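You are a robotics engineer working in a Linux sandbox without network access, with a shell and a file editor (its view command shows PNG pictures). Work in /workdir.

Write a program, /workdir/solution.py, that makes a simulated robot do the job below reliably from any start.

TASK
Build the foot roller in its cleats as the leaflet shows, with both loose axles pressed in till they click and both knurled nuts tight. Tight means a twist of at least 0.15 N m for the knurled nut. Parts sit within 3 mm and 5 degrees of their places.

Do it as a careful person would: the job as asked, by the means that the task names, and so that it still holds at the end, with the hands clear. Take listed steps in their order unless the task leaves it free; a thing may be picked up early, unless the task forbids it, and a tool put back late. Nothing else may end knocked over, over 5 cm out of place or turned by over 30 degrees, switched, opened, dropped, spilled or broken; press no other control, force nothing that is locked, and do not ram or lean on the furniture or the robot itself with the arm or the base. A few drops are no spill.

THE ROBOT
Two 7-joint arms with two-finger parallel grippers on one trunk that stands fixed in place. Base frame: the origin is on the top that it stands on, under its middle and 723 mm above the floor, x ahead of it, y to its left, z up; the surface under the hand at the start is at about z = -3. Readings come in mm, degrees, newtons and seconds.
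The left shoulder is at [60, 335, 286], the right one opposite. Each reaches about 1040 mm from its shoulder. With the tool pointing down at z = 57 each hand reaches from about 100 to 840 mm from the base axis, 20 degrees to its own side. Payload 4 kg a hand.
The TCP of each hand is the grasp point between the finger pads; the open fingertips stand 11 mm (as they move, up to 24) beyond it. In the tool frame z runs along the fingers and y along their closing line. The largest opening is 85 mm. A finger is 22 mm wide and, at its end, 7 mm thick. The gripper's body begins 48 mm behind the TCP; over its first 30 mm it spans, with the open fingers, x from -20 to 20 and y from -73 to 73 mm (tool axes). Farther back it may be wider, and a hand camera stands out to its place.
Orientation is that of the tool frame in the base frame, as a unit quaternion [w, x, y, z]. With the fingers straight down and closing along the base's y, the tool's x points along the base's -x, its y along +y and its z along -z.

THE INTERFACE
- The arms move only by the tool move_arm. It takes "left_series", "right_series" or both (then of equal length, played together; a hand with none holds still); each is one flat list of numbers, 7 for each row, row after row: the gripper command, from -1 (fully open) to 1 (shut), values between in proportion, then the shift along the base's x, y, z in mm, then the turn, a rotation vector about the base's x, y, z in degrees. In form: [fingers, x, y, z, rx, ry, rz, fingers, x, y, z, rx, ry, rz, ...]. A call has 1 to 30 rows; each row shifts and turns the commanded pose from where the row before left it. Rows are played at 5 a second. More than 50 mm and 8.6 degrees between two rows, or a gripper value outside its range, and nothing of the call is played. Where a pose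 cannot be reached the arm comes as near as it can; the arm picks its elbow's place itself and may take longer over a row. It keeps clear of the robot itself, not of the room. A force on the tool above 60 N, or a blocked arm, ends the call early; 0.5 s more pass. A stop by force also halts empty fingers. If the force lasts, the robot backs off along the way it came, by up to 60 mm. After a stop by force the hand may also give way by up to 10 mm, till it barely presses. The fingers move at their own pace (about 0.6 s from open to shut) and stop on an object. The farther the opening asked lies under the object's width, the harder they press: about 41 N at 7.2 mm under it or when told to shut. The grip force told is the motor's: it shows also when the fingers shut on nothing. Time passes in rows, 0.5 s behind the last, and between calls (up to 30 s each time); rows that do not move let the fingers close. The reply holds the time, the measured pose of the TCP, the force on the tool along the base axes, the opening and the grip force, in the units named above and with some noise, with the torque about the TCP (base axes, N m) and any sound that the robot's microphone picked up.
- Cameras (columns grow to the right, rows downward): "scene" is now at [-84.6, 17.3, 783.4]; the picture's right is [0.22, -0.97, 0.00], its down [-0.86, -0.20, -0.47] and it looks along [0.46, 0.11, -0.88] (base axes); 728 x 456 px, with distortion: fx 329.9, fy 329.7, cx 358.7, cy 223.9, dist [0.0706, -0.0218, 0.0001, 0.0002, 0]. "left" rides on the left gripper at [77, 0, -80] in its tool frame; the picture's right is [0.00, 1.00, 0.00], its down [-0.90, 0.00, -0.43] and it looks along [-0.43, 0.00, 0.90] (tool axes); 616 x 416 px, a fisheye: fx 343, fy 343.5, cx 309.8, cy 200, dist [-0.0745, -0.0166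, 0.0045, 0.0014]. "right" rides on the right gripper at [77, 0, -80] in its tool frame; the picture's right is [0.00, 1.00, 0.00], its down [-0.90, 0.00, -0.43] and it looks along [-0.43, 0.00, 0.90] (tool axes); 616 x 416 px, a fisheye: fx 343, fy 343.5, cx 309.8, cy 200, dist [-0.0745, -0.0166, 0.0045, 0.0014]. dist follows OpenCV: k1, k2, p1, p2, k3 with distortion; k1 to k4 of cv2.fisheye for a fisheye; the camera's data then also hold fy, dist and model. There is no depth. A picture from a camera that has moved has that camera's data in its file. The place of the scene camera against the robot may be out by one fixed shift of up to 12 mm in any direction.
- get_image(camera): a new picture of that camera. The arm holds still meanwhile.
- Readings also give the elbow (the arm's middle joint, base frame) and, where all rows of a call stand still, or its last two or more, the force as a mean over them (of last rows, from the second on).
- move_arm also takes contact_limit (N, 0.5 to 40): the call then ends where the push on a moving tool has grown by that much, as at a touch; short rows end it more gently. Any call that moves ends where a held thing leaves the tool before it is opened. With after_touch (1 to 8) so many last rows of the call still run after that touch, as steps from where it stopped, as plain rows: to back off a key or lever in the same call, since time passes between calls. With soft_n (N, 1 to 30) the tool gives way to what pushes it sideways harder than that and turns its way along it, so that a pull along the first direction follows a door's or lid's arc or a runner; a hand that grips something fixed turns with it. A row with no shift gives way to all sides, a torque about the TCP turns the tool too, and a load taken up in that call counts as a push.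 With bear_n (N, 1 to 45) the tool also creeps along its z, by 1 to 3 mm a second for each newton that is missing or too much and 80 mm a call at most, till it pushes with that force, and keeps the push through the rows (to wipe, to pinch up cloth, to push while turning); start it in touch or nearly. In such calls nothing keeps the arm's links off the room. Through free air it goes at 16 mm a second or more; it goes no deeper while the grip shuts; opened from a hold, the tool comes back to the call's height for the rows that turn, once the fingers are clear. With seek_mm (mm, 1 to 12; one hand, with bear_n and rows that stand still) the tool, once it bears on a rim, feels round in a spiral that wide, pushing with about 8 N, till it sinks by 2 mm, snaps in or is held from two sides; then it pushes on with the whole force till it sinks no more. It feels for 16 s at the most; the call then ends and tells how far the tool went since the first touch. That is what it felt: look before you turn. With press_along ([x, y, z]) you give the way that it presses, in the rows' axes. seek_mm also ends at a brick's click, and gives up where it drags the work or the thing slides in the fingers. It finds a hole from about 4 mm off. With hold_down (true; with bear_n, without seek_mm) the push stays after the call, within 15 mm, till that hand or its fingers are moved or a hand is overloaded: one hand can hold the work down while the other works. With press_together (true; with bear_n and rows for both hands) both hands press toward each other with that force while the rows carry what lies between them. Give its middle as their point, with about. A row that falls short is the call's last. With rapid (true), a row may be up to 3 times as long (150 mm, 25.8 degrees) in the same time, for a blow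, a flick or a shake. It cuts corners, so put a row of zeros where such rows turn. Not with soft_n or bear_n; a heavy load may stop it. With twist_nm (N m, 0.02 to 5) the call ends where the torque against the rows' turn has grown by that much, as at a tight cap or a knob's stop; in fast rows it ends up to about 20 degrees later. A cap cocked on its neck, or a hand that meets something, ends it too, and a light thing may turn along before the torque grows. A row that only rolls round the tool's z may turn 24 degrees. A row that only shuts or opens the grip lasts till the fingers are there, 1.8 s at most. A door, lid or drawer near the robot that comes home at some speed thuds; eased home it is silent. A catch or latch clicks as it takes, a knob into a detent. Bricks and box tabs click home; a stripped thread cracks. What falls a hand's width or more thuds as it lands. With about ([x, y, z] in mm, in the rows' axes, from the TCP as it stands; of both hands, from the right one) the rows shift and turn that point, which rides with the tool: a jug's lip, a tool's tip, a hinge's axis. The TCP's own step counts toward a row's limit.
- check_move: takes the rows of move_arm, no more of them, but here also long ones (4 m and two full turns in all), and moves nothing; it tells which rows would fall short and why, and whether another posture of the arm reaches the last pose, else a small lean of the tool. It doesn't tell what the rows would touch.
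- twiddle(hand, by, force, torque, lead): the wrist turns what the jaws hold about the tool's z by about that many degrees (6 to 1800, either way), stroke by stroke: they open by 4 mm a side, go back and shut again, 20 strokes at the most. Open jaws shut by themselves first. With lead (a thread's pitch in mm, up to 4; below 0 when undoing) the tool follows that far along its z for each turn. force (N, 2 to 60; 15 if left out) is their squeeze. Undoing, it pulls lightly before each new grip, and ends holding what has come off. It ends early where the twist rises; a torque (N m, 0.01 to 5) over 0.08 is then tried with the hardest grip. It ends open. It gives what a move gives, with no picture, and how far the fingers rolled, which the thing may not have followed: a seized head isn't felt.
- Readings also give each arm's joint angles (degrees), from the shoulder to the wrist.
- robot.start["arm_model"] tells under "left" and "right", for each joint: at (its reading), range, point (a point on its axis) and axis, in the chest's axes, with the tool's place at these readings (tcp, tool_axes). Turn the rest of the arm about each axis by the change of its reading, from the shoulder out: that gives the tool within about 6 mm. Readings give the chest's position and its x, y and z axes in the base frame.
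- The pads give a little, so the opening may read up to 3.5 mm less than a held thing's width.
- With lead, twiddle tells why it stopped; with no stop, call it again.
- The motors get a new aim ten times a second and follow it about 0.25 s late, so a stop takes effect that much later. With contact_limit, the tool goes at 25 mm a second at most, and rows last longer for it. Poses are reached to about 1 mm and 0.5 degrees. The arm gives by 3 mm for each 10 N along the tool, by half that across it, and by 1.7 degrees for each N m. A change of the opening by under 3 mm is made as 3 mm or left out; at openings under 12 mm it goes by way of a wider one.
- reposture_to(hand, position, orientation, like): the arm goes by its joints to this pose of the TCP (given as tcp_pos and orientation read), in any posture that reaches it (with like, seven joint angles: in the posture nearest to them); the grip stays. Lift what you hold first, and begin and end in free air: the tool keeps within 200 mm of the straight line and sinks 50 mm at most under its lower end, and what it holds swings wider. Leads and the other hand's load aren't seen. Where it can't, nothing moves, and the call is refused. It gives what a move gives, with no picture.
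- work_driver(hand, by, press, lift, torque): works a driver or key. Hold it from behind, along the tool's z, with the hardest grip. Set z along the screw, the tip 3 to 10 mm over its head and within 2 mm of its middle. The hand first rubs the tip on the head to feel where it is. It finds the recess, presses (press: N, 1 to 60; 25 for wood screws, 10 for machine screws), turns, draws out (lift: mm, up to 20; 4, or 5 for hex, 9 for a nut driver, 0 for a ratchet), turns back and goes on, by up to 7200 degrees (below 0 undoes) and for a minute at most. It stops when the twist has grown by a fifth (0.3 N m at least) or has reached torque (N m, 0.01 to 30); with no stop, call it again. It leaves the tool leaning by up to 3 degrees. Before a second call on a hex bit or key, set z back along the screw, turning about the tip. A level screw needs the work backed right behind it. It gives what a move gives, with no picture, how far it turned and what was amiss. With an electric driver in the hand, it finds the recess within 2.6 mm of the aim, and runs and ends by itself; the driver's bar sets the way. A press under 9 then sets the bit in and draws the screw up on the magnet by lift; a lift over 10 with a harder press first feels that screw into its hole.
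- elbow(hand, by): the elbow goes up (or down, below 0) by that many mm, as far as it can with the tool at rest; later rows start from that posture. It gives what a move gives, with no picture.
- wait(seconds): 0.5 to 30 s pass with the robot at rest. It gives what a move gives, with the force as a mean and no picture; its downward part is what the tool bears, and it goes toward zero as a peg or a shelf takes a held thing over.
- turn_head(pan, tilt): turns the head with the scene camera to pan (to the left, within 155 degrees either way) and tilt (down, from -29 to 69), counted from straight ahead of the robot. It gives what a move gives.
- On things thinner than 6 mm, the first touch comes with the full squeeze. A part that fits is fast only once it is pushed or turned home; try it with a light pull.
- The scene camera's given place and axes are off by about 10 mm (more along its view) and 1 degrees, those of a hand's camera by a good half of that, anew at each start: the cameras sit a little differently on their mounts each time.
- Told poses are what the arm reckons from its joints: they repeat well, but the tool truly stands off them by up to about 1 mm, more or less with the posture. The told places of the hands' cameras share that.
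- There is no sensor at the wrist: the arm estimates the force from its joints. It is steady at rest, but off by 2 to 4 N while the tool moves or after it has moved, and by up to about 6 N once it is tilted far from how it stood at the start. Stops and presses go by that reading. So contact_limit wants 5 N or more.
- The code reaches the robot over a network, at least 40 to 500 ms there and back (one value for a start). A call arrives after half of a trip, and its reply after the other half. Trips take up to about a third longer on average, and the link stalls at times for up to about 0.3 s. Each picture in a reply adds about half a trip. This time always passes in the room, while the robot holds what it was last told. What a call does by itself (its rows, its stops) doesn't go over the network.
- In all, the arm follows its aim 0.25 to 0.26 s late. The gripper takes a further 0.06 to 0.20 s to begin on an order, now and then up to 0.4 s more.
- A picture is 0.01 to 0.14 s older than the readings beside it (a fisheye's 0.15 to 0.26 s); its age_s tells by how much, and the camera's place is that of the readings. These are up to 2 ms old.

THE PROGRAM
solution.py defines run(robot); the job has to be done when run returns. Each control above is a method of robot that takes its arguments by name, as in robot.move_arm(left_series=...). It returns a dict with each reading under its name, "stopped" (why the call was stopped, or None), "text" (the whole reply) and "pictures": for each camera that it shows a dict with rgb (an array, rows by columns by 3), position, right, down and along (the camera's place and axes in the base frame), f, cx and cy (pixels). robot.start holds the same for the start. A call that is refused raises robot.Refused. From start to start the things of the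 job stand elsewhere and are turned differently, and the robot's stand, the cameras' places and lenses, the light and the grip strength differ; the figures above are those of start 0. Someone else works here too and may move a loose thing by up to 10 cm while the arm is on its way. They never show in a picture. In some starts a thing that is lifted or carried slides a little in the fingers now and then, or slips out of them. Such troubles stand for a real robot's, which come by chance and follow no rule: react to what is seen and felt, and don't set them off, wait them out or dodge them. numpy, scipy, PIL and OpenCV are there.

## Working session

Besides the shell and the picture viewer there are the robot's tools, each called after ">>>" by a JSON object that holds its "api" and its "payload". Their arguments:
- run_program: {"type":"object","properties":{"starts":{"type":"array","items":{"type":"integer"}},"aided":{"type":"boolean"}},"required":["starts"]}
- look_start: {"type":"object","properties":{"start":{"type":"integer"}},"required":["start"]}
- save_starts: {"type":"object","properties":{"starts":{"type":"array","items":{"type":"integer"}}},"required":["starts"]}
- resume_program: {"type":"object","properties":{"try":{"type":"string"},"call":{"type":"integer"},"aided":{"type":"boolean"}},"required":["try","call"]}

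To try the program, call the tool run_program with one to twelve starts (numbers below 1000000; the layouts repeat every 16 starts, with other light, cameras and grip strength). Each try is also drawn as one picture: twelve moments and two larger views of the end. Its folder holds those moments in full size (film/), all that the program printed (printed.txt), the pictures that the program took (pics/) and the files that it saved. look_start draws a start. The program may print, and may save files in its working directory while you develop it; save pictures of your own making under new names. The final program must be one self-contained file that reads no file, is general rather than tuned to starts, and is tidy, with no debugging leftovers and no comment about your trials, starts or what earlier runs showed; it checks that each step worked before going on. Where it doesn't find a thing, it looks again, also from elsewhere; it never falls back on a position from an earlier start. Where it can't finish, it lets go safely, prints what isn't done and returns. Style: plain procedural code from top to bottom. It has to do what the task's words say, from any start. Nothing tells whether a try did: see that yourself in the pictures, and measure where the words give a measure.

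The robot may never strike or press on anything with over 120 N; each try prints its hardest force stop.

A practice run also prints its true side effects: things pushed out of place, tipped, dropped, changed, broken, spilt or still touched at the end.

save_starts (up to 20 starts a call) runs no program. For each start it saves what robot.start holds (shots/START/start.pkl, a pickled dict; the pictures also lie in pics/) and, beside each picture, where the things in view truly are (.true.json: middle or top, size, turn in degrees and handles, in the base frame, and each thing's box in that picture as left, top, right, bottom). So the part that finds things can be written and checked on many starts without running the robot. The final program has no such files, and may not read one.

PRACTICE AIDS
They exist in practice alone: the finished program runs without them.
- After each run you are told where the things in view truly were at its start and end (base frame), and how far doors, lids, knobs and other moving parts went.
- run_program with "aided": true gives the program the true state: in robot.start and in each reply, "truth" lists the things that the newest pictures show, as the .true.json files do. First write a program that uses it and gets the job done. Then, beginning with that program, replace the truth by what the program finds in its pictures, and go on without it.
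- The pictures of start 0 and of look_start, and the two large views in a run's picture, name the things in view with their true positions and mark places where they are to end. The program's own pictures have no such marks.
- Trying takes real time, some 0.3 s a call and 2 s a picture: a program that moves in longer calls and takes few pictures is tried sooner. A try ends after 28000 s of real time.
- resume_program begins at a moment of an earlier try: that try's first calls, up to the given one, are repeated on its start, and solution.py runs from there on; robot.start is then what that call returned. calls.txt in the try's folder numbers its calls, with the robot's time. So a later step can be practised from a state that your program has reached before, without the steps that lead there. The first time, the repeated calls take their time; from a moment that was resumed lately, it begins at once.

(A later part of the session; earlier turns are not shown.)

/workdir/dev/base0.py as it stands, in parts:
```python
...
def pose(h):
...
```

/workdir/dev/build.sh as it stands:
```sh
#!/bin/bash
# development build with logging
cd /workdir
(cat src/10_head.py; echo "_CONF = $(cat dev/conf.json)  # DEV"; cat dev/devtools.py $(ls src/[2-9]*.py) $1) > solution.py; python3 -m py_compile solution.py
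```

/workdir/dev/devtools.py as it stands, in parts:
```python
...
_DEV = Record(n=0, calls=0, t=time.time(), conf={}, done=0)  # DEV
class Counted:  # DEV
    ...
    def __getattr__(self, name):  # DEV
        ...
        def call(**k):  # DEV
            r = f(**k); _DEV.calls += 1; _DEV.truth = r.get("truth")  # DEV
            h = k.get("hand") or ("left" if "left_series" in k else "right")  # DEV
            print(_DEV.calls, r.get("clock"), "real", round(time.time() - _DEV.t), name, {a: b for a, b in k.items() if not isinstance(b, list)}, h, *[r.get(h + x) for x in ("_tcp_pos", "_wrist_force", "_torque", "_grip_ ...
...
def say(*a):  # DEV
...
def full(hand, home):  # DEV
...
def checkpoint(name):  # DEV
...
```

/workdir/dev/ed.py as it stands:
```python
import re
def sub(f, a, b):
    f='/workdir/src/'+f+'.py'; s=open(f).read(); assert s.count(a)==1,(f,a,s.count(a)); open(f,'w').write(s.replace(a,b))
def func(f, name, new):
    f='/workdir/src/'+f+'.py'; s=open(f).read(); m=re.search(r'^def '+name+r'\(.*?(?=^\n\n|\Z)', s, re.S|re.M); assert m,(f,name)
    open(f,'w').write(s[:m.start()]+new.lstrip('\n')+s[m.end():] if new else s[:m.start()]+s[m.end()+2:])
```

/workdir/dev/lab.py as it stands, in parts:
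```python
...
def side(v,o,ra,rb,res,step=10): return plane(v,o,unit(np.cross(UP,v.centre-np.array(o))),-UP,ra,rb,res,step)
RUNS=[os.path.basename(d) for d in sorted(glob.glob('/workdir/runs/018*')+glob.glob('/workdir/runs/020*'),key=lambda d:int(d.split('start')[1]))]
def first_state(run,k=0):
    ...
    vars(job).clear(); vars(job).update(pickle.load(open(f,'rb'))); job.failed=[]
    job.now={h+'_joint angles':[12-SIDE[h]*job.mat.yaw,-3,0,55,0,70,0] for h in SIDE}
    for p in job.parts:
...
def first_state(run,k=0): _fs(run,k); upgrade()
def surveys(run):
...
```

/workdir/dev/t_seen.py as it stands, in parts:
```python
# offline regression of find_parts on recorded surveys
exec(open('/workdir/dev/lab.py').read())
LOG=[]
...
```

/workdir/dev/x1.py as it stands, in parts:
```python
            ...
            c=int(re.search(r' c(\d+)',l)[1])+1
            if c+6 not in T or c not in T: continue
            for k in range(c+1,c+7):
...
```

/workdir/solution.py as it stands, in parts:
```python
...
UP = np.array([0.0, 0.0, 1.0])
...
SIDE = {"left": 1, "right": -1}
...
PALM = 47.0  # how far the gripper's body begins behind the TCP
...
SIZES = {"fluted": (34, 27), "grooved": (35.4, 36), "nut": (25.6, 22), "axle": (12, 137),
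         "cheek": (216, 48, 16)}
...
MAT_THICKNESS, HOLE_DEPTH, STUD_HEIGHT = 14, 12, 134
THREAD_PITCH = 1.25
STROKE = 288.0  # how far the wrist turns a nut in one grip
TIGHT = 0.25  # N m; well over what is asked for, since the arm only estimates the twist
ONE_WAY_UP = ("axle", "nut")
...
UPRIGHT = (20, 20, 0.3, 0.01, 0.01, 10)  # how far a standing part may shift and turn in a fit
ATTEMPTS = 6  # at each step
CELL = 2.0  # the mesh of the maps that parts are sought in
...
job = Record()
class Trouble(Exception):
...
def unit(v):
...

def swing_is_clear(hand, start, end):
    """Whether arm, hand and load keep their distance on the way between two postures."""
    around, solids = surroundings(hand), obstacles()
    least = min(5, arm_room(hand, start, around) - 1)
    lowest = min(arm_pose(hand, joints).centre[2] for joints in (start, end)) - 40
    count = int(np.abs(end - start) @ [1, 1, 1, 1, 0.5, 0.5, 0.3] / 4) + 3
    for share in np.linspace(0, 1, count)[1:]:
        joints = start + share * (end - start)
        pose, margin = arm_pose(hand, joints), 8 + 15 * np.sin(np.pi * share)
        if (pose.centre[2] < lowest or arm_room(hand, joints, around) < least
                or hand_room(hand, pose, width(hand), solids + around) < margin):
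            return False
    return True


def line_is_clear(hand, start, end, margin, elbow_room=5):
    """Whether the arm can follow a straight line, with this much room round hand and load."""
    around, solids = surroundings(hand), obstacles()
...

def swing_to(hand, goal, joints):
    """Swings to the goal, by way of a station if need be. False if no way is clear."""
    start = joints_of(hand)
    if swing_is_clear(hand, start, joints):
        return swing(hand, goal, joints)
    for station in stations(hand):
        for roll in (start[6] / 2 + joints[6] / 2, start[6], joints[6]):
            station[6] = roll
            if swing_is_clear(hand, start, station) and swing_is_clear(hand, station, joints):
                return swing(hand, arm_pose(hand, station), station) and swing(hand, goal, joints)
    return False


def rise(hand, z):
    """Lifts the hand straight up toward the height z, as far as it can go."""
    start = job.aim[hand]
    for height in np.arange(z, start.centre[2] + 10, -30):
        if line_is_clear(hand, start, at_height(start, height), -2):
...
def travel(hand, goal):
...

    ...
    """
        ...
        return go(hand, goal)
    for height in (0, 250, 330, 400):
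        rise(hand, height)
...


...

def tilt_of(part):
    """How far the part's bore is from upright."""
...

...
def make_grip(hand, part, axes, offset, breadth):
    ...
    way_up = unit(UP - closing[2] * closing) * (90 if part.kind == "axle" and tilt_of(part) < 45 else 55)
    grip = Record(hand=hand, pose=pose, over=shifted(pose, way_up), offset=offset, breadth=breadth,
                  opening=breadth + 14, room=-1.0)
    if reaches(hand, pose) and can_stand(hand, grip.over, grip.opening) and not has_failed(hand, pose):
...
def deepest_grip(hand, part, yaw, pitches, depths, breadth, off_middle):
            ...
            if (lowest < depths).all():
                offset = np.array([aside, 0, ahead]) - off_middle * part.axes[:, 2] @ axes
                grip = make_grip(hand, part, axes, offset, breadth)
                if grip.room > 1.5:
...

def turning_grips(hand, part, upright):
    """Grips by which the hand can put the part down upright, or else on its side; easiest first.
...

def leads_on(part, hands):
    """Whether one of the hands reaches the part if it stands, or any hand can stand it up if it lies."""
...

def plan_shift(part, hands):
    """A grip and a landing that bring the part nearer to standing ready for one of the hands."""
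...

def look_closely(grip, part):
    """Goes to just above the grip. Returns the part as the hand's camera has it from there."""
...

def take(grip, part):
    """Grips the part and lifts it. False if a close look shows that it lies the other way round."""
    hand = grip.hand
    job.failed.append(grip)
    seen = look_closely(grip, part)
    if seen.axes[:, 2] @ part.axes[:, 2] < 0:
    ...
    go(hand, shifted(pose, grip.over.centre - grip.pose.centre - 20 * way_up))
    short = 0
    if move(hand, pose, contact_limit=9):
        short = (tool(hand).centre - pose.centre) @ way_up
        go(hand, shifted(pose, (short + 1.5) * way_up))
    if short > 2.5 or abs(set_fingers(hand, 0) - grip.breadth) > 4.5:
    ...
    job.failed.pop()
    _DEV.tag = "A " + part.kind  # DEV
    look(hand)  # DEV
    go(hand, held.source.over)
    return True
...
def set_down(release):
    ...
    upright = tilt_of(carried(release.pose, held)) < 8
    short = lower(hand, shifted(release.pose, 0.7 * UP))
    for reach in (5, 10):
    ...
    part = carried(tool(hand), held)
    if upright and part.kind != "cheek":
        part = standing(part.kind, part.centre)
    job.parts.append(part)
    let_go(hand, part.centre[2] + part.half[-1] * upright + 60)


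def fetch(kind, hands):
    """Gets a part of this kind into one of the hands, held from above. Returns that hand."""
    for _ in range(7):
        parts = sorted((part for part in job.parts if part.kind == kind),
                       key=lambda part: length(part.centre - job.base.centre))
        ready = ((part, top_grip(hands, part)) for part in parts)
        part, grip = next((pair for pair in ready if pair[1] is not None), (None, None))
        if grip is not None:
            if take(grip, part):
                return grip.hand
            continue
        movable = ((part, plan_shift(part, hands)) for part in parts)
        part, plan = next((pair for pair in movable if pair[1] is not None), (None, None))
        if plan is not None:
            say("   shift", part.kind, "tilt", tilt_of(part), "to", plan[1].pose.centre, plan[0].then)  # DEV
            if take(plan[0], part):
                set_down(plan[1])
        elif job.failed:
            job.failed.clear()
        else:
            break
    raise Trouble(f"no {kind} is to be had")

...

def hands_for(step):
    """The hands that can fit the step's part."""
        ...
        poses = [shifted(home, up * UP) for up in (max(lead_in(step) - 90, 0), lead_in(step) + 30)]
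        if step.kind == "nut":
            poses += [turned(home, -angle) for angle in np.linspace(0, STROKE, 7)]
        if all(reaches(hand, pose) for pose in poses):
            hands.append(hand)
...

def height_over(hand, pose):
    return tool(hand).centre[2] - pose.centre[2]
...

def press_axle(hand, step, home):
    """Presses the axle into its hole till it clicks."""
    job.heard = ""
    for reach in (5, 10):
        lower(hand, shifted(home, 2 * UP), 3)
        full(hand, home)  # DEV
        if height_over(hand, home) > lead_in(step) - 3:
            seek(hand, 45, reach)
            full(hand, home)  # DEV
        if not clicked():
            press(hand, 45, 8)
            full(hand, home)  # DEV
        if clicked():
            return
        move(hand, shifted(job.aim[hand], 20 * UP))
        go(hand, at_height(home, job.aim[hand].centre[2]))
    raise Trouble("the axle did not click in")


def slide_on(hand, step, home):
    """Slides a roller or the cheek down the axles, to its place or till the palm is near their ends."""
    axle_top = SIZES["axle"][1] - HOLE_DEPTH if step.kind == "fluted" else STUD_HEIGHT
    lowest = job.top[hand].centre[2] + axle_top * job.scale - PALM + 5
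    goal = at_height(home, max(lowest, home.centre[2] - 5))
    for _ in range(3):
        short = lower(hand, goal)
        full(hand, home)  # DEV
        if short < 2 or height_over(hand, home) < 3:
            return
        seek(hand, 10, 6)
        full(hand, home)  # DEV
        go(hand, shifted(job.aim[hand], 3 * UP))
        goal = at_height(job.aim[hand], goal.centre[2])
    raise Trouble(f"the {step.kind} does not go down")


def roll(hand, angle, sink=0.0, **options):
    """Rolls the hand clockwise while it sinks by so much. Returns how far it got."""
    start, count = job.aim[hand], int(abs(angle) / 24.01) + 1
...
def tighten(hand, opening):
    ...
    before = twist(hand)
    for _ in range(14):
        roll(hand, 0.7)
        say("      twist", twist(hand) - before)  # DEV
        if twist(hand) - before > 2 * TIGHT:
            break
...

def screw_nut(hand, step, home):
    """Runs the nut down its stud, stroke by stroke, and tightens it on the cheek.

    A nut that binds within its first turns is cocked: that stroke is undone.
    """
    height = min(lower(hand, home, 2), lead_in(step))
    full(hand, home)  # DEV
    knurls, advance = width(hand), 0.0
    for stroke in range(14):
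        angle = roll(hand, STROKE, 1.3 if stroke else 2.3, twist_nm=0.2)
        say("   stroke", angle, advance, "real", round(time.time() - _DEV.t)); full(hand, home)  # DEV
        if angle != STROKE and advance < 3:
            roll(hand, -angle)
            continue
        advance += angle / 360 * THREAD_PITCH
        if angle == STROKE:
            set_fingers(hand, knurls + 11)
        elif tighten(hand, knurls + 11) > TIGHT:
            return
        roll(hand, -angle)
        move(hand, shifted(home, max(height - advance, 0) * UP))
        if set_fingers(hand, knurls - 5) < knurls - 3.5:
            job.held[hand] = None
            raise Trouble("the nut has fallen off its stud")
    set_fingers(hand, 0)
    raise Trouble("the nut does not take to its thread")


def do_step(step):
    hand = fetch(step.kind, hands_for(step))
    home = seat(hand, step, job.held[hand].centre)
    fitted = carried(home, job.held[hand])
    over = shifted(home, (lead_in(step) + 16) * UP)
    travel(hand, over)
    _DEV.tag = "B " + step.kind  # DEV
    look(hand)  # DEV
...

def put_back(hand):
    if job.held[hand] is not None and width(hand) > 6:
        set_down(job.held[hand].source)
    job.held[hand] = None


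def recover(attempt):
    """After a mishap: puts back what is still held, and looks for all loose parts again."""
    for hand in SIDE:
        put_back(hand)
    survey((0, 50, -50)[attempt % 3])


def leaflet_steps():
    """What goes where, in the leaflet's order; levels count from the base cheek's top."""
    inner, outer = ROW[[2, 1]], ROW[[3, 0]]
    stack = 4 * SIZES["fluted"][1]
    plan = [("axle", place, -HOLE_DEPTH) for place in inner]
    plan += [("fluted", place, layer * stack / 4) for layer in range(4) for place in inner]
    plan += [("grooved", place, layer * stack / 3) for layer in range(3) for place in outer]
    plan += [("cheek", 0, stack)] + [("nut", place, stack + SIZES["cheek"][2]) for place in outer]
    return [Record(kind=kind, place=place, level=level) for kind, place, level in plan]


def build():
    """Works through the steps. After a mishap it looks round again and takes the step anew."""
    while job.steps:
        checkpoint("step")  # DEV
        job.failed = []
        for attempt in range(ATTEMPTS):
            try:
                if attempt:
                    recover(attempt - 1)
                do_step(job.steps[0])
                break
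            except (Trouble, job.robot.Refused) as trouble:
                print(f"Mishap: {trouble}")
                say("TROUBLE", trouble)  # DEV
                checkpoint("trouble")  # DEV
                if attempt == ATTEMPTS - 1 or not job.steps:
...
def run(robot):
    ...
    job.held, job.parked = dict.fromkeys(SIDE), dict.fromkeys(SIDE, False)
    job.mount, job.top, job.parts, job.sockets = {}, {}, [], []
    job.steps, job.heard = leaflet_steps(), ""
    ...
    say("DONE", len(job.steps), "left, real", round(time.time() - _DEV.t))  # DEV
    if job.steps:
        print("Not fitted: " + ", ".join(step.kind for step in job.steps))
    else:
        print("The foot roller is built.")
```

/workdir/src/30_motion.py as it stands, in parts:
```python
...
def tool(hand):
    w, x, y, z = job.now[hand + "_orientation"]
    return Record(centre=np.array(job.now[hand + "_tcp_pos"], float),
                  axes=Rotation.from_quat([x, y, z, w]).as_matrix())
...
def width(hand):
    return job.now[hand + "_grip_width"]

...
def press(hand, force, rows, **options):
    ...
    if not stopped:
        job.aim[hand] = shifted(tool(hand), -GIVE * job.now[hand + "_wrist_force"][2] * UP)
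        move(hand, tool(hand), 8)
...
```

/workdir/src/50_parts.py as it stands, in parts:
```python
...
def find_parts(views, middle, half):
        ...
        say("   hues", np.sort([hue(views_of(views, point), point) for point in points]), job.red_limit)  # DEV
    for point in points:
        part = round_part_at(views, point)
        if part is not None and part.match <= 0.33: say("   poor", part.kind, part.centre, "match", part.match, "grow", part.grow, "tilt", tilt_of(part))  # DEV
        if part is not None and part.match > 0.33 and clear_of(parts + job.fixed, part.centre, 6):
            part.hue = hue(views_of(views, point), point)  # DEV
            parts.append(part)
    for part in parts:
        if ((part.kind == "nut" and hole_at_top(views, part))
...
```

```bash
cd /workdir && sed -i 's/c=int(re.search(r. c(\\d+).,l)\[1\])+1/c=int(re.search(r" c(\\d+)",l)[1])+1; T[c]=T[c-1]/; s/if c+6 not in T or c not in T: continue/pass/; s/^\( *\)b=to_frame(job.base,T\[k\].p)/\1if k not in T: break\n&/' dev/x1.py && python3 dev/x1.py
```

```text
018_start1 239 slip [('move', 2.1), ('repo', 5.3)] [-30. 282.  74.]
018_start1 504 slip [('move', 2.0), ('repo', 5.3)] [125.   9. 203.]
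020_start5 171 slip [('move', 2.0), ('repo', 4.9)] [ 44.  40. 162.]
020_start5 269 slip [('move', 1.8), ('repo', 3.6)] [165. 272. 149.]
020_start5 592 slip [('move', 1.7), ('repo', 4.3)] [ 38.  68. 189.]
020_start11 277 slip [('move', 2.0), ('move', 3.0), ('move', 3.6)] [ 64. 230.  70.]
020_start11 1037 slip [('move', 2.3)] [ 36. 202.  77.]
020_start12 125 slip [('move', 2.0), ('repo', 3.7)] [ 102. -158.  155.]
020_start12 445 slip [('move', 2.0), ('repo', 4.6)] [ 85. -40. 182.]
020_start12 568 slip [('move', 2.0), ('move', 3.4)] [  69. -113.   84.]
020_start13 269 slip [('move', 1.6), ('repo', 7.8), ('repo', 9.0), ('repo', 13.4), ('repo', 15.1), ('move', 15.8)] [-33. 330.  71.]
020_start13 453 slip [('move', 1.7), ('repo', 5.8)] [153. -94. 170.]
020_start13 517 slip [('move', 1.7), ('repo', 6.6)] [ 13. 253. 110.]
020_start13 613 slip [('move', 1.7), ('repo', 5.7)] [ -4. 257.  98.]
020_start14 309 slip [('move', 1.5), ('repo', 4.4), ('repo', 5.6)] [  37. -231.  296.]
020_start14 696 slip [('move', 1.6), ('repo', 4.9)] [  6. 250.  55.]
283 [3.4  4.7  5.65 7.   8.1 ]
```

```bash
cd /workdir && cat > /tmp/e.py <<'E'
exec(open('/workdir/dev/ed.py').read())
sub('10_head','''ATTEMPTS = 6''','''OFF_MIDDLE = {"axle": (0, 40, -40), "cheek": (0, 45, -45, 70, -70, 92, -92)}  # where else to hold them
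ATTEMPTS = 8''')
sub('10_head','''STROKE = 288.0  # how far the wrist turns a nut in one grip''','''STROKE = 288.0  # how far the wrist turns a nut in one grip, where it has room''')
sub('60_grasp','''    grip = Record(hand=hand, pose=pose, over=shifted(pose, way_up), offset=offset, breadth=breadth,
                  opening=breadth + 14, room=-1.0)''','''    grip = Record(hand=hand, part=part, pose=pose, over=shifted(pose, way_up), offset=offset,
                  breadth=breadth, opening=breadth + 14, room=-1.0)''')
sub('60_grasp','''- off_middle * part.axes[:, 2] @ axes
                grip = make_grip(hand, part, axes, offset, breadth)''','''- off_middle @ axes
                grip = make_grip(hand, part, axes, offset, breadth)''')
func('60_grasp','turning_grips','''
def ways_to_turn(part, upright):
    """The tool's yaw, its pitch for taking the part and for setting it down, and the breadth gripped.

    The part turns about the closing line between the two pitches, to end upright or else on its side.
    """
    if part.kind == "cheek":
        return [(heading(part.axes[:, 0]) + turn, pitch, pitch, 2 * part.half[1])
                for turn in (0, 180) for pitch in range(-40, 41, 20)]
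    radius, half = part.half
    axis = part.axes[:, 2]
    yaws = job.mat.yaw + np.arange(0, 360, 30) if tilt_of(part) < 8 else heading(axis) + np.array([0, 180])
    ways = []
    for yaw in yaws:
        for down in [-axis] if part.kind in ONE_WAY_UP else [axis, -axis]:
            along = heading([-down[2], down @ about_z(yaw)[:, 0]])
            for goal in [0] if upright else [-90, 90]:
                ways += [(yaw, pitch, wrap(pitch - along + goal), 2 * radius) for pitch in range(-65, 50, 5)]
        if not upright and tilt_of(part) > 80 and part.kind != "axle":
            ways += [(yaw + 90, pitch, pitch, 2 * half) for pitch in range(-60, 50, 15)]
    return [way for way in ways if -66 < way[2] < 48]


def turning_grips(hand, part, upright):
    """Grips by which the hand can put the part down upright, or else on its side; easiest first."""
    ways = ways_to_turn(part, upright)
    ways.sort(key=lambda way: max(abs(way[1]), abs(way[2])) + abs(wrap(way[0] - 180)) / 30)
    for along in OFF_MIDDLE.get(part.kind, [0]):
        off_middle = along * part.axes[:, 0 if part.kind == "cheek" else 2]
        point = part.centre + off_middle
        ground = ground_level(point + 15 * ring(UP, 8)).min()
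        depths = (point[2] - ground - 0.5, part.half[-1 if upright else 0] - 0.5)
        for yaw, pitch, then, breadth in ways:
            if reaches(hand, Record(centre=point + 12 * UP, axes=tool_axes(yaw, pitch))):
                grip = deepest_grip(hand, part, yaw, (pitch, then), depths, breadth, off_middle)
                if grip is not None:
                    yield grip
''')
func('60_grasp','leads_on','''
def serves(hand, spot):
    """Whether the hand can come straight down on a part that stands at this spot."""
    return all(reaches(hand, Record(centre=spot + up * UP, axes=tool_axes(job.mat.yaw + 180)))
               for up in (25, 120))
''')
func('60_grasp','landing','''
def landings(grip, spots, upright):
    """Grips at which the part can be let go again, one for each spot that allows it."""
    held = in_hand(grip.pose, grip.part)
    start = posture(grip.hand, grip.pose)
    for spot in spots:
        options = []
        for yaw in job.mat.yaw + np.arange(0, 360, 30):
            axes = tool_axes(yaw, grip.then)
            put = carried(Record(centre=spot, axes=axes), held)
            put.centre = spot + UP * put.half[-1 if upright else 0]
            joints = posture(grip.hand, grip_pose(put, axes, grip.offset))
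            if joints is not None:
                options.append((np.abs(joints - start) @ [1, 1, 1, 1, 1, 1, 0.5], axes, put))
        beside = [solid for solid in obstacles(grip.part)[2:] if distance(solid, spot) > 1]
        for _, axes, put in sorted(options, key=lambda option: option[0]):
            release = make_grip(grip.hand, put, axes, grip.offset, grip.breadth)
            if release.room > 0 and gap(part_balls(put), beside) > 9:
                yield release
                break


def shifts(part, upright, hands):
    """Grips and landings that put the part down, upright or else on its side, in the hands' reach."""
    spots = free_spots(part, upright)
    for hand in sorted(SIDE, key=lambda hand: length(part.centre - shoulder(hand))):
        shared = list(islice((spot for spot in spots if serves(hand, spot)
                              and any(serves(taker, spot) for taker in hands)), 40))
        for grip in islice(turning_grips(hand, part, upright), 4):
            for release in islice(landings(grip, shared if upright else shared[::4], upright), 3):
                yield grip, release
''')
func('60_grasp','plan_shift','''
def plan_standing(part, hands):
    """A grip and a landing that leave the part standing ready for one of the hands, or None."""
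    return next((plan for plan in shifts(part, True, hands) if top_grip(hands, plan[1].part)), None)


def plan_shift(part, hands):
    """Like plan_standing; but if need be the part is first laid on its side, where there is room."""
    plan = plan_standing(part, hands)
    if plan is not None or part.kind == "cheek":
        return plan
    return next((plan for plan in shifts(part, False, SIDE) if plan_standing(plan[1].part, hands)), None)
''')
func('60_grasp','look_closely','''
def look_closely(grip):
    """Goes to just above the grip. Returns its part as the hand's camera has it from there."""
    part = grip.part
    job.opening[grip.hand] = grip.opening
    travel(grip.hand, grip.over)
    set_fingers(grip.hand, grip.opening)
    _DEV.tag = "hover " + part.kind  # DEV
    view = mark_work(look(grip.hand))
    if np.mean(in_the_open(view, outline(view, part)[0])) < (0.2 if part.kind in OFF_MIDDLE else 0.5):
        say("   blind", part.kind)  # DEV
        return part
    seen = fit_part(part, [view], (6, 4, 3, 2, 1.5))
    say("   hover", grip.hand, part.kind, seen.centre, "moved", seen.centre - part.centre, "match", seen.match, "grow", getattr(seen, "grow", 0), "grip", heading(grip.pose.axes[:, 0]), angle_between(grip.pose.axes[:, 0], UP) - 90, grip.offset, grip.room)  # DEV
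    if seen.match < 0.25:
        raise Trouble(f"the {part.kind} is not where it was")
    if part.kind == "nut" and part.axes[2, 2] > 0.99 and hole_at_top([view], seen):
        flip(seen)
    return seen


def feel(hand, goal, step, slack):
    """Feels the way to the goal. Returns how far short of it something is met.

    A touch more than slack short of the goal may be an error of the arm's estimate, and is tried again.
    """
    way = unit(goal.centre - job.aim[hand].centre)
    for _ in range(2):
        stopped = move(hand, goal, step, contact_limit=8.5)
        short = (goal.centre - tool(hand).centre) @ way if stopped else 0.0
        if short < slack or "left the tool" in stopped:
            break
    return short
''')
sub('60_grasp','''def take(grip, part):
    """Grips the part and lifts it. False if a close look shows that it lies the other way round."""
    hand = grip.hand
    job.failed.append(grip)
    seen = look_closely(grip, part)''','''def take(grip):
    """Grips the part and lifts it. False if a close look shows that it lies the other way round."""
    hand, part = grip.hand, grip.part
    job.failed.append(grip)
    seen = look_closely(grip)''')
sub('60_grasp','''    short = 0
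    if move(hand, pose, contact_limit=9):
        short = (tool(hand).centre - pose.centre) @ way_up
        go(''','''    short = feel(hand, pose, 45, 2.5)
    if short:
        go(''')
func('60_grasp','lower','''
def holds(hand):
    return job.held[hand] is not None and width(hand) > 1.2 * job.held[hand].half.min()


def lower(hand, goal, step=4.0, slack=np.inf):
    """Feels the way down to the goal with a part. Returns how far above it something is met."""
    short = feel(hand, goal, step, slack)
    if not holds(hand):
        raise Trouble("the part has slipped out of the fingers")
    return short
''')
sub('60_grasp','''shifted(release.pose, 0.7 * UP))''','''shifted(release.pose, 0.7 * UP), slack=8)''')
sub('60_grasp','''    if upright and part.kind != "cheek":
        part = standing(part.kind, part.centre)
''','''    if part.kind != "cheek" and not 8 < tilt_of(part) < 82:
        part = resting(part.kind, part.centre, part.axes[:, 2] * (UP if upright else 1 - UP))
''')
func('60_grasp','fetch','''
def fetch(kind, hands):
    """Gets a part of this kind into one of the hands, held from above. Returns that hand."""
    for _ in range(7):
        parts = sorted((part for part in job.parts if part.kind == kind),
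                       key=lambda part: length(part.centre - job.base.centre))
        grip = next(filter(None, (top_grip(hands, part) for part in parts)), None)
        if grip is not None:
            if take(grip):
                return grip.hand
            continue
        grip, release = next(filter(None, (plan_shift(part, hands) for part in parts)), (None, None))
        if grip is not None:
            say("   shift", kind, "tilt", tilt_of(grip.part), "to", release.pose.centre, grip.then)  # DEV
            if take(grip):
                set_down(release)
        elif job.failed:
            job.failed.clear()
        else:
            break
    raise Trouble(f"no {kind} is to be had")
''')

func('70_build','seat','''
def in_place(step):
    """The step's part, in its place."""
    height = step.level + (SIZES[step.kind][-1] + SIZES["cheek"][2]) / 2
    part = make_part(step.kind, from_frame(job.base, np.array([step.place, 0, height]) * job.scale))
    part.axes = job.base.axes
    return part


def seat(hand, step, offset):
    """The tool's pose when the step's part, held at this offset, is in its place as this arm has it.

    The fingers close across the row of axles. For a nut the wrist is wound back, and the
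    pose's "stroke" tells how far it has room to roll from there.
    """
    top = job.top[hand]
    middle = from_frame(top, np.array([step.place, 0, step.level + SIZES[step.kind][-1] / 2]) * job.scale)
    yaws = [heading(top.axes[:, 0]) + 180]
    if step.kind == "nut":
        tried = heading(middle - shoulder(hand)) + 180 + np.linspace(STROKE, -STROKE, 25) / 2
        free = [reaches(hand, Record(centre=middle + offset[2] * UP, axes=tool_axes(yaw))) for yaw in tried]
        yaws = tried[largest_patch(np.array(free))] if any(free) else yaws
    axes = tool_axes(yaws[0])
    return Record(centre=middle - axes @ offset, axes=axes, stroke=yaws[0] - yaws[-1])
''')
sub('70_build','''        if step.kind == "nut":
            poses += [turned(home, -angle) for angle in np.linspace(0, STROKE, 7)]
        if all(reaches(hand, pose) for pose in poses):''','''        if all(reaches(hand, pose) for pose in poses) and (step.kind != "nut" or home.stroke > 130):''')
func('70_build','height_over','')
func('70_build','press_axle','''
def press_axle(hand, step, home):
    """Presses the axle into its hole till it clicks. If it does not, the hand feels round for the hole."""
    job.heard = ""
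    for reach in (0, 5, 10):
        lower(hand, shifted(home, 2 * UP), 3)
        full(hand, home)  # DEV
        if reach:
            seek(hand, 45, reach)
            full(hand, home)  # DEV
        if not clicked():
            press(hand, 45, 10)
            full(hand, home)  # DEV
        if clicked():
            return
        lift_off(hand, step, home)
    raise Trouble("the axle did not click in")
''')
sub('70_build','''def hands_for(step):''','''def above(step, home):
    """The pose from which the step's part is lowered onto the work."""
    return shifted(home, (lead_in(step) + 16) * UP)


def lift_off(hand, step, home):
    """Draws the held part straight up off the work, and holds it above the pose home."""
    go(hand, at_height(job.aim[hand], above(step, home).centre[2]))
    go(hand, above(step, home))


def hands_for(step):''')
func('70_build','slide_on','''
def slide_on(hand, step, home):
    """Slides a roller or the cheek down the axles, to its place or till the palm is near their ends.

    A part that lands on an axle's end has shifted in the fingers, and is offered again a little aside.
    """
    axle_top = SIZES["axle"][1] - HOLE_DEPTH if step.kind == "fluted" else STUD_HEIGHT
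    lowest = max(job.top[hand].centre[2] + axle_top * job.scale - PALM + 5, home.centre[2] - 5)
    threaded = home.centre[2] + (axle_top - step.level) * job.scale - 6
    for aside in ((0, 0), (3, 0), (-3, 0), (6, 0), (-6, 0), (0, 3), (0, -3), (9, 0), (-9, 0)):
        goal = shifted(home, home.axes[:, :2] @ aside)
        if any(aside):
            lift_off(hand, step, goal)
        lower(hand, at_height(goal, lowest))
        full(hand, home)  # DEV
        if tool(hand).centre[2] < threaded:
            return
    raise Trouble(f"the {step.kind} does not go down")
''')
sub('70_build','''        if twist(hand) - before > 2 * TIGHT:''','''        if twist(hand) - before > 3 * TIGHT:''')
sub('70_build','''    for _ in range(14):
        roll(hand, 0.7)''','''    for _ in range(10):
        roll(hand, 0.8)''')
func('70_build','screw_nut','''
def screw_nut(hand, step, home):
    """Runs the nut down its stud, stroke by stroke with a grip of about 40 N, and tightens it.

    A nut that binds within its first turns is cocked: that stroke is undone. It runs stiffly
    before it is home, so at first twice the twist is asked for. A nut that may have taken to its
    thread is never lifted again, since the work would come with it.
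    """
    height = min(lower(hand, home, 2), lead_in(step))
    full(hand, home)  # DEV
    knurls, squeeze = width(hand), np.clip(290 / job.now[hand + "_finger_force"], 3.5, 9)
    lead = home.stroke / 360 * THREAD_PITCH
    advance, enough = 0.0, 2 * TIGHT
    for stroke in range(int(20 / lead)):
        angle = roll(hand, home.stroke, lead + (0.3 if stroke else 1.3), twist_nm=0.55)
        say("   stroke", angle, advance, "real", round(time.time() - _DEV.t)); full(hand, home)  # DEV
        binds = angle != home.stroke
        if binds and advance < 2:
            roll(hand, -angle)
            continue
        advance += angle / 360 * THREAD_PITCH
        if binds or advance > height + 0.7:
            if tighten(hand, knurls + 11) > enough:
                return
            enough = max(enough - 0.06, TIGHT)
        else:
            set_fingers(hand, knurls + 11)
        roll(hand, -angle)
        move(hand, shifted(home, max(height - advance, 0) * UP))
        if set_fingers(hand, knurls - squeeze) < knurls - 2.5 and job.now[hand + "_finger_force"] < 4:
            job.held[hand] = None
            raise Trouble("the nut has fallen off its stud")
    set_fingers(hand, knurls + 11)
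    job.faults.append("a nut is not tight")
''')
func('70_build','do_step','''
def tick_off(step):
    job.fixed.append(in_place(step))
    job.steps.remove(step)


def do_step(step):
    hand = fetch(step.kind, hands_for(step))
    home = seat(hand, step, job.held[hand].centre)
    travel(hand, above(step, home))
    checkpoint("over")  # DEV
    fit = {"axle": press_axle, "nut": screw_nut}.get(step.kind, slide_on)
    if step.kind == "nut" and _DEV.conf.get("no_screw"): fit = lambda *a: (lower(hand, home, 2), full(hand, home))  # DEV
    fit = mischief(fit)  # DEV
    try:
        fit(hand, step, home)
    except Trouble:
        lift_off(hand, step, home)
        raise
    tick_off(step)
    let_go(hand, job.top[hand].centre[2] + STUD_HEIGHT + 55)


# ------------------------------------------------------------------ after a mishap
''')
func('70_build','put_back','''
def put_back(hand):
    if holds(hand):
        set_down(job.held[hand].source)
    job.held[hand] = None


def is_there(part):
    """Whether a look from the side, with nothing else in line, shows this part on the work."""
    poses = []
    for far, pitch in ((220, 25), (220, 10), (290, 25), (290, 10)):
        for yaw in job.mat.yaw + np.array([90, -90, 70, -70, 110, -110]):
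            sight = about_z(yaw) @ about_y(27)[:, 0]
            if clear_of(job.parts + job.sockets, part.centre + np.outer(range(-far, 400, 10), sight), 15).all():
                poses.append(camera_pose(part.centre - far * sight, yaw, pitch))
    for hand in sorted(SIDE, key=job.parked.get):
        _DEV.tag = "side " + part.kind  # DEV
        view = look_from(hand, poses)
        if view is not None:
            probes = part.centre + 6 * UP + np.outer([-0.65, 0.65], part.half[-2] * view.axes[:, 0])
            say("   side", part.kind, sample(view.warmth, project(view, probes)), project(view, probes).ravel())  # DEV
            return (sample(view.warmth, project(view, probes)) > 0.2).all()
    return False


def look_on_work():
    """Finds out whether a missing part has fallen into its place.

    A roller or the cheek is then done with; an axle or a nut is taken from there again.
    """
    kind = job.steps[0].kind
    steps = [step for step in job.steps if step.kind == kind]
    if sum(part.kind == kind for part in job.parts) < len(steps):
        step = next((step for step in steps[:2] if is_there(in_place(step))), None)
        if step is not None and kind in ONE_WAY_UP:
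            job.parts.append(make_part(kind, in_place(step).centre + LOOSE_HEIGHT[kind] * UP))
        elif step is not None:
            tick_off(step)
''')
sub('10_head','''OFF_MIDDLE =''','''LOOSE_HEIGHT = {"axle": 2, "nut": 7}  # over its place, before it is pressed or screwed home
OFF_MIDDLE =''')
sub('70_build','''    survey((0, 50, -50)[attempt % 3])
''','''    survey((0, 50, -50)[attempt % 3])
    look_on_work()
''')
sub('70_build','''    job.mount, job.top, job.parts, job.sockets = {}, {}, [], []''','''    job.mount, job.top, job.parts, job.sockets, job.faults = {}, {}, [], [], []''')
sub('70_build','''    if job.steps:
        print("Not fitted: " + ", ".join(step.kind for step in job.steps))
    else:
        print("The foot roller is built.")''','''    if job.steps:
        job.faults.append("still to be fitted: " + ", ".join(step.kind for step in job.steps))
    print("Not done: " + "; ".join(job.faults) if job.faults else "The foot roller is built.")''')
sub('60_grasp','''    _DEV.tag = "A " + part.kind  # DEV
    look(hand)  # DEV
''','')
sub('50_parts','''    for point in points:
        part = round_part_at(views, point)
        if part is not None and part.match <= 0.33: say("   poor", part.kind, part.centre, "match", part.match, "grow", part.grow, "tilt", tilt_of(part))  # DEV
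        if part is not None and part.match > 0.33 and clear_of(parts + job.fixed, part.centre, 6):
            part.hue = hue(views_of(views, point), point)  # DEV
            parts.append(part)
''','''    found = filter(None, (round_part_at(views, point) for point in points))
    for part in sorted(found, key=lambda part: -part.match):
        spare = count_of(part.kind, parts) >= count_of(part.kind, job.steps)
        if part.match > (0.45 if spare else 0.25) and clear_of(parts + job.fixed, part.centre, 6):
            part.hue = hue(views_of(views, part.centre), part.centre)  # DEV
            parts.append(part)
        else: say("   poor", part.kind, part.centre, "match", part.match, "grow", getattr(part, "grow", 0), "tilt", tilt_of(part))  # DEV
''')
sub('50_parts','''def tilt_of(part):''','''def count_of(kind, things):
    return sum(thing.kind == kind for thing in things)


def tilt_of(part):''')
sub('70_build','sum(part.kind == kind for part in job.parts) < len(steps)','count_of(kind, job.parts) < len(steps)')
E
python3 /tmp/e.py
cat >> dev/devtools.py <<'E'
def mischief(fit):  # DEV
    n = str(19 - len(job.steps)); what = _DEV.conf.get("mischief", {}).pop(n, None)  # DEV
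    if what is None: return fit  # DEV
    def drop(hand, step, home):  # DEV
        say("   MISCHIEF", what)  # DEV
        goal = shifted(home, home.axes[:, :2] @ what[1:]); goal.stroke = home.stroke; go(hand, above(step, goal))  # DEV
        if what[0] == "aim": return fit(hand, step, goal)  # DEV
        set_fingers(hand, width(hand) + 10); job.held[hand] = None; raise Trouble("let fall for a test")  # DEV
    return drop  # DEV
E
dev/build.sh; python3 dev/names.py solution.py
```

```text
unused: ['json', 'os', 'run']
long lines: []
```

```bash
cd /workdir && cat > /tmp/e.py <<'E'
exec(open('/workdir/dev/ed.py').read())
sub('70_build','''    try:
        fit(hand, step, home)
    except Trouble:
        lift_off(hand, step, home)
        raise
    tick_off(step)
    let_go(hand, job.top[hand].centre[2] + STUD_HEIGHT + 55)
''','''    clear = job.top[hand].centre[2] + STUD_HEIGHT + 55
    try:
        fit(hand, step, home)
    except Trouble:
        if holds(hand):
            lift_off(hand, step, home)
        else:
            let_go(hand, clear)
        raise
    tick_off(step)
    let_go(hand, clear)
''')
E
python3 /tmp/e.py; dev/build.sh
cat > dev/fake.py <<'E'
# a robot that does exactly what it is told, for trying the planner offline
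exec(open('/workdir/dev/lab.py').read())
import copy
from collections import Counter
LOG=[]
def say(*a): LOG.append(a)
def log(*a): pass
full=checkpoint=log
_DEV.conf={}; _DEV.calls=0; _DEV.t=0
class Fake:
    class Refused(Exception): pass
    def __init__(s):
        s.q={h:stations(h)[-1] for h in SIDE}; s.p={h:arm_pose(h,s.q[h]) for h in SIDE}; s.w=dict.fromkeys(SIDE,85.); s.breadth=0
    def reply(s):
        r={'stopped':None,'clock':0}
        for h in SIDE:
            x,y,z,w=Rotation.from_matrix(s.p[h].axes).as_quat()
            r.update({h+'_tcp_pos':s.p[h].centre,h+'_orientation':[w,x,y,z],h+'_joint angles':s.q[h],h+'_grip_width':s.w[h],h+'_wrist_force':[0,0,0],h+'_finger_force':50})
        return r
    def move_arm(s,**k):
        h='left' if 'left_series' in k else 'right'
        for row in np.reshape(k[h+'_series'],(-1,7)):
            s.p[h]=Record(centre=s.p[h].centre+row[1:4],axes=turn_matrix(row[4:])@s.p[h].axes); s.w[h]=(1-row[0])/2*FULL_OPENING or s.breadth
        q=posture(h,s.p[h])
        if q is None: LOG.append(('limit',h,s.p[h].centre.round()))
        else: s.q[h]=q
        return s.reply()
    def reposture_to(s,hand,position,orientation,like):
        w,x,y,z=orientation; s.p[hand]=Record(centre=np.array(position),axes=Rotation.from_quat([x,y,z,w]).as_matrix()); s.q[hand]=np.array(like); return s.reply()
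def look_closely(grip):
    job.opening[grip.hand]=grip.opening; travel(grip.hand,grip.over); set_fingers(grip.hand,grip.opening); job.robot.breadth=grip.breadth; return grip.part
def mischief(fit): return lambda hand,step,home: move(hand,shifted(home,max(lead_in(step)-90,0)*UP))
def survey(shift):
    for hand in sorted(SIDE,key=job.parked.get):
        n=len(views_of_half(hand,shift))
        if n<6: LOG.append(('views',hand,n))
def look(hand): return 1
def look_on_work(): pass
def fresh(run):
    first_state(run); job.robot=Fake(); job.now=job.robot.reply(); job.aim={h:tool(h) for h in SIDE}; job.parked=dict.fromkeys(SIDE,True); job.faults=[]; LOG.clear()
_print=print
def print(*a): LOG.append(('print',*a))
def summary(): return [(a[0].strip(),*a[1:2]) if 'shift' in a[0] else a[1:] if a[0]=='print' else a for a in LOG if a[0].strip() in ('shift','print','limit','views')]
E
cat > dev/t_plan.py <<'E'
exec(open('/workdir/dev/fake.py').read())
for run in RUNS[int(sys.argv[1])::2]:
    fresh(run); t=time.time(); H=Counter((s.kind,*hands_for(s)) for s in job.steps if len(hands_for(s))<2); S=[float(seat(h,s,UP*20).stroke) for s in job.steps[-2:] for h in SIDE]
    build(); withdraw(); _print(run,len(job.steps),round(time.time()-t),dict(H),S if min(S)<287 else '',summary(),flush=True)
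E
export OMP_NUM_THREADS=1 OPENBLAS_NUM_THREADS=1; time (timeout 570 python3 dev/t_plan.py 0 > /tmp/s0 2>&1 & timeout 570 python3 dev/t_plan.py 1 > /tmp/s1 2>&1; wait); cat /tmp/s0 /tmp/s1 | cut -c1-360
```

```text
018_start1 0 11 {}  [('shift', 'fluted'), ('shift', 'fluted'), ('shift', 'fluted'), ('shift', 'grooved'), ('shift', 'grooved'), ('shift', 'nut')]
018_start3 0 7 {}  [('shift', 'fluted'), ('shift', 'grooved'), ('shift', 'nut')]
020_start5 0 7 {}  [('shift', 'fluted'), ('shift', 'grooved')]
020_start7 0 6 {}  [('shift', 'fluted'), ('shift', 'grooved')]
020_start9 1 18 {}  [('shift', 'fluted'), ('shift', 'grooved'), ('shift', 'grooved'), ('shift', 'grooved'), ('Mishap: no nut is to be had',), ('Mishap: no nut is to be had',), ('Mishap: no nut is to be had',), ('Mishap: no nut is to be had',), ('Mishap: no nut is to be had',), ('Mishap: no nut is to be had',), ('Mishap: no nut is to be had',), ('Mishap: no n
020_start11 0 9 {('axle', 'right'): 1, ('fluted', 'right'): 4, ('grooved', 'left'): 3, ('grooved', 'right'): 3, ('nut', 'left'): 1, ('nut', 'right'): 1} [288.0, 288.0, 0.0, 156.0] [('shift', 'fluted'), ('shift', 'fluted'), ('shift', 'fluted'), ('shift', 'fluted'), ('shift', 'fluted'), ('shift', 'fluted'), ('shift', 'cheek')]
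020_start13 1 28 {('grooved', 'right'): 3}  [('shift', 'fluted'), ('shift', 'fluted'), ('shift', 'fluted'), ('shift', 'fluted'), ('Mishap: no nut is to be had',), ('Mishap: no nut is to be had',), ('Mishap: no nut is to be had',), ('Mishap: no nut is to be had',), ('Mishap: no nut is to be had',), ('Mishap: no nut is to be had',), ('Mishap: no nut is to be h
020_start15 10 44 {}  [('shift', 'fluted'), ('Mishap: no fluted is to be had',), ('Mishap: no fluted is to be had',), ('Mishap: no fluted is to be had',), ('Mishap: no fluted is to be had',), ('Mishap: no fluted is to be had',), ('Mishap: no fluted is to be had',), ('Mishap: no fluted is to be had',), ('Mishap: no fluted is to be had',)]
018_start2 0 9 {}  [('shift', 'fluted'), ('shift', 'grooved'), ('shift', 'grooved'), ('shift', 'grooved')]
018_start4 0 7 {}  [('shift', 'fluted'), ('shift', 'fluted'), ('shift', 'grooved'), ('shift', 'grooved')]
020_start6 0 9 {}  [('shift', 'grooved'), ('shift', 'cheek')]
020_start8 0 7 {}  [('shift', 'fluted'), ('shift', 'grooved')]
020_start10 0 19 {}  [('shift', 'fluted'), ('shift', 'fluted'), ('Mishap: the left hand has no clear way there',), ('shift', 'fluted'), ('shift', 'grooved'), ('shift', 'nut'), ('shift', 'nut'), ('Mishap: the left hand has no clear way there',), ('shift', 'nut')]
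020_start12 0 7 {}  [('shift', 'grooved'), ('shift', 'grooved'), ('shift', 'grooved')]
020_start14 0 8 {}  [('shift', 'fluted'), ('shift', 'grooved'), ('shift', 'grooved'), ('shift', 'nut'), ('shift', 'nut')]
020_start16 12 470 {}  [('shift', 'fluted'), ('shift', 'fluted'), ('limit', 'left', array([478., 383.,  96.])), ('Mishap: the left hand has no clear way there',), ('views', 'left', 0), ('views', 'right', 0), ('Mishap: the left hand has no clear way there',), ('views', 'left', 0), ('views', 'right', 0), ('Mishap: the left hand has no clear way there',), ('vie
real	8m55.346s
user	11m2.191s
sys	0m0.099s
```

```bash
cd /workdir && cat > dev/mkparts.py <<'E'
exec(open('/workdir/dev/lab.py').read())
def say(*a): pass
for run in RUNS[int(sys.argv[1])::2]:
    tag,V,T=next(surveys(run)); job.parts=find_parts(V(),job.mat.centre,job.mat.half+200); pickle.dump(job.parts,open(f'/workdir/dev/parts/{run}.pkl','wb'))
E
mkdir -p dev/parts; export OMP_NUM_THREADS=1 OPENBLAS_NUM_THREADS=1; (python3 dev/mkparts.py 0 & python3 dev/mkparts.py 1; wait)
sed -i "s|first_state(run); job.robot=Fake()|first_state(run); job.parts=job.parts if old else pickle.load(open(f'/workdir/dev/parts/{run}.pkl','rb')); job.robot=Fake()|; s/def fresh(run):/def fresh(run,old=False):/" dev/fake.py
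cat > dev/x1.py <<'E'
exec(open('/workdir/dev/fake.py').read())
_travel=travel
def travel(hand,goal):
    q0=joints_of(hand); p0=tool(hand)
    try: return _travel(hand,goal)
    except Trouble:
        _print('STUCK',hand,p0.centre,q0,'now',tool(hand).centre,'->',goal.centre,posture(hand,goal),job.held[hand] is not None)
        for q in (joints_of(hand),posture(hand,goal)):
            p=arm_pose(hand,q); _print('  room',arm_room(hand,q,surroundings(hand)),hand_room(hand,p,width(hand),obstacles()),[posture(hand,shifted(p,u*UP)) is not None for u in range(0,300,20)],[swing_is_clear(hand,q,s) for s in stations(hand)])
        raise SystemExit
ATTEMPTS=1
for run in ('020_start16','020_start10','020_start15'):
  for old in (True,False):
    fresh(run,old)
    try: build()
    except SystemExit: pass
    _print(run,old,len(job.steps),[(p.kind,p.centre.round(),round(tilt_of(p))) for p in job.parts if p.kind==job.steps[0].kind] if job.steps else '')
E
time python3 dev/x1.py
```

```text
STUCK left [478.42 382.86  95.89] [-25.39  78.51   0.    52.82 -26.69 108.77 158.15] now [478.42 382.86  95.89] -> [471.48 373.52  97.16] [ -6.04  30.44   0.   109.9    0.    39.66  12.66] False
  room 49.072344933997556 1.9754119043962532 [True, True, True, True, False, False, False, False, False, False, False, False, False, False, False] [False, False, False, False]
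  room 87.14581303101349 38.82316150761886 [True, True, True, True, True, True, True, True, True, True, True, True, True, True, True] [True, True, True, True]
020_start16 True 12 [('fluted', array([509., 512.,  20.]), 20), ('fluted', array([244., 569.,  17.]), 35), ('fluted', array([471., 374.,  23.]), 0)]
020_start16 False 0 
STUCK left [371.47  57.49 215.04] [ 41.18  19.7    0.   100.36   0.    59.94 -28.24] now [371.47  57.49 400.  ] -> [385.16 455.97  77.95] [ 28.42  53.17   0.   140.52 -89.73 -59.09 -15.86] False
  room 194.32058062135678 223.5391457815553 [True, True, True, True, True, False, False, False, False, False, False, False, False, False, False] [True, True, True, True]
  room 159.98283452027738 32.880044104432294 [True, False, False, False, False, False, False, True, True, True, True, True, True, True, True] [False, False, False, False]
020_start10 True 10 [('fluted', array([390., 468.,  15.]), 88)]
STUCK left [542.46 360.5   94.54] [-19.32  47.68   0.    83.4  -27.03  68.43 -43.25] now [542.46 360.5  400.  ] -> [521.71 307.48  88.06] [ 38.08  50.13   0.   124.12 -88.44 -59.68   6.63] True
  room 32.70819554883579 295.6916881274049 [True, False, False, False, False, False, False, False, False, False, False, False, False, False, False] [True, True, True, True]
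  room 161.08792413504364 43.2679131131419 [True, False, False, True, True, True, True, True, True, True, True, True, True, True, True] [False, False, False, False]
020_start10 False 1 []
020_start15 True 10 [('fluted', array([602., 408.,   6.]), 13)]
020_start15 False 0 
real	1m2.198s
user	1m1.385s
sys	0m0.051s
```

```bash
cd /workdir && cat > /tmp/e.py <<'E'
exec(open('/workdir/dev/ed.py').read())
func('30_motion','swing_is_clear','''
def swing_is_clear(hand, start, end):
    """Whether arm, hand and load keep their distance between two postures, or gain it from the start."""
    around, first = surroundings(hand), arm_pose(hand, start)
    solids = obstacles() + around
    least = min(5, arm_room(hand, start, around) - 1)
    cramped = min(8, hand_room(hand, first, width(hand), solids) - 1)
    lowest = min(first.centre[2], arm_pose(hand, end).centre[2]) - 40
    count = int(np.abs(end - start) @ [1, 1, 1, 1, 0.5, 0.5, 0.3] / 3) + 4
    for share in np.sin(np.linspace(0, np.pi / 2, count)[1:]) ** 2:
        joints = start + share * (end - start)
        pose, margin = arm_pose(hand, joints), min(8 + 15 * np.sin(np.pi * share), cramped + 60 * share)
        if (pose.centre[2] < lowest or arm_room(hand, joints, around) < least
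                or hand_room(hand, pose, width(hand), solids) < margin):
            return False
    return True
''')
func('30_motion','swing_to','''
def swing_to(hand, goal, joints):
    """Swings to the goal, if need be by way of stations and raised postures. False if no way is clear."""
    start = joints_of(hand)
    spare = [np.array([*station[:6], roll]) for station in stations(hand)
             for roll in (start[6] / 2 + joints[6] / 2, start[6], joints[6])]
    spare += [end + [0, -lean, 0, bend, 0, 0, 0] for lean, bend in ((25, 0), (12, 0), (12, 10), (8, -10))
              for end in (start, joints) if 10 < end[3] + bend < 143]
    routes = [[start]]
    for route in routes:
        if swing_is_clear(hand, route[-1], joints):
            return all(swing(hand, arm_pose(hand, via), via) for via in route[1:]) and swing(hand, goal, joints)
        clear = [swing_is_clear(hand, route[-1], via) for via in spare]
        routes += [route + [via] for via, is_clear in zip(spare, clear) if is_clear]
        spare = [via for via, is_clear in zip(spare, clear) if not is_clear]
    return False
''')
sub('30_motion','for height in (0, 250, 330, 400):','for height in (0, 280, 400):')
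sub('60_grasp','''    let_go(hand, part.centre[2] + part.half[-1] * upright + 60)''','''    let_go(hand, release.over.centre[2])
    rise(hand, part.centre[2] + part.half[-1] * upright + 45)''')
E
python3 /tmp/e.py; dev/build.sh; python3 dev/names.py solution.py
export OMP_NUM_THREADS=1 OPENBLAS_NUM_THREADS=1; time (timeout 570 python3 dev/t_plan.py 0 > /tmp/s0 2>&1 & timeout 570 python3 dev/t_plan.py 1 > /tmp/s1 2>&1; wait); cat /tmp/s0 /tmp/s1 | sed "s/('shift', '\(.\)[a-z]*')/\1/g" | cut -c1-260; python3 dev/x1.py
```

```text
unused: ['json', 'os', 'run']
long lines: []
018_start1 0 30 {}  [f, f, f, g, g, n]
018_start3 0 32 {}  [f, g, n, n]
020_start5 0 24 {}  [f, g]
020_start7 0 23 {}  [f, g]
020_start9 0 32 {}  [f, g, g, g]
020_start11 0 40 {('axle', 'right'): 1, ('fluted', 'right'): 4, ('grooved', 'left'): 3, ('grooved', 'right'): 3, ('nut', 'left'): 1, ('nut', 'right'): 1} [288.0, 288.0, 0.0, 156.0] [f, f, f, f, f, f, c]
020_start13 0 37 {('grooved', 'right'): 3}  [f, f, f, f, n]
020_start15 0 17 {}  [f]
018_start2 0 32 {}  [f, g, g, g]
018_start4 0 29 {}  [f, f, g, g]
020_start6 3 40 {}  [g, ('Mishap: no cheek is to be had',), ('Mishap: no cheek is to be had',), ('Mishap: no cheek is to be had',), ('Mishap: no cheek is to be had',), ('Mishap: no cheek is to be had',), ('Mishap: no cheek is to be had',), ('Mishap: no cheek i
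020_start8 0 22 {}  [f, g]
020_start10 0 45 {}  [f, f, g, n, n]
020_start12 0 28 {}  [g, g]
020_start14 0 30 {}  [f, g, g, n, n]
020_start16 0 31 {}  [f, f, g, g, n]
020_start16 True 0 
020_start16 False 0 
020_start10 True 0 
020_start10 False 0 
020_start15 True 10 [('fluted', array([602., 408.,   6.]), 13)]
020_start15 False 0 
real	4m17.835s
user	8m5.989s
sys	0m0.115s
```

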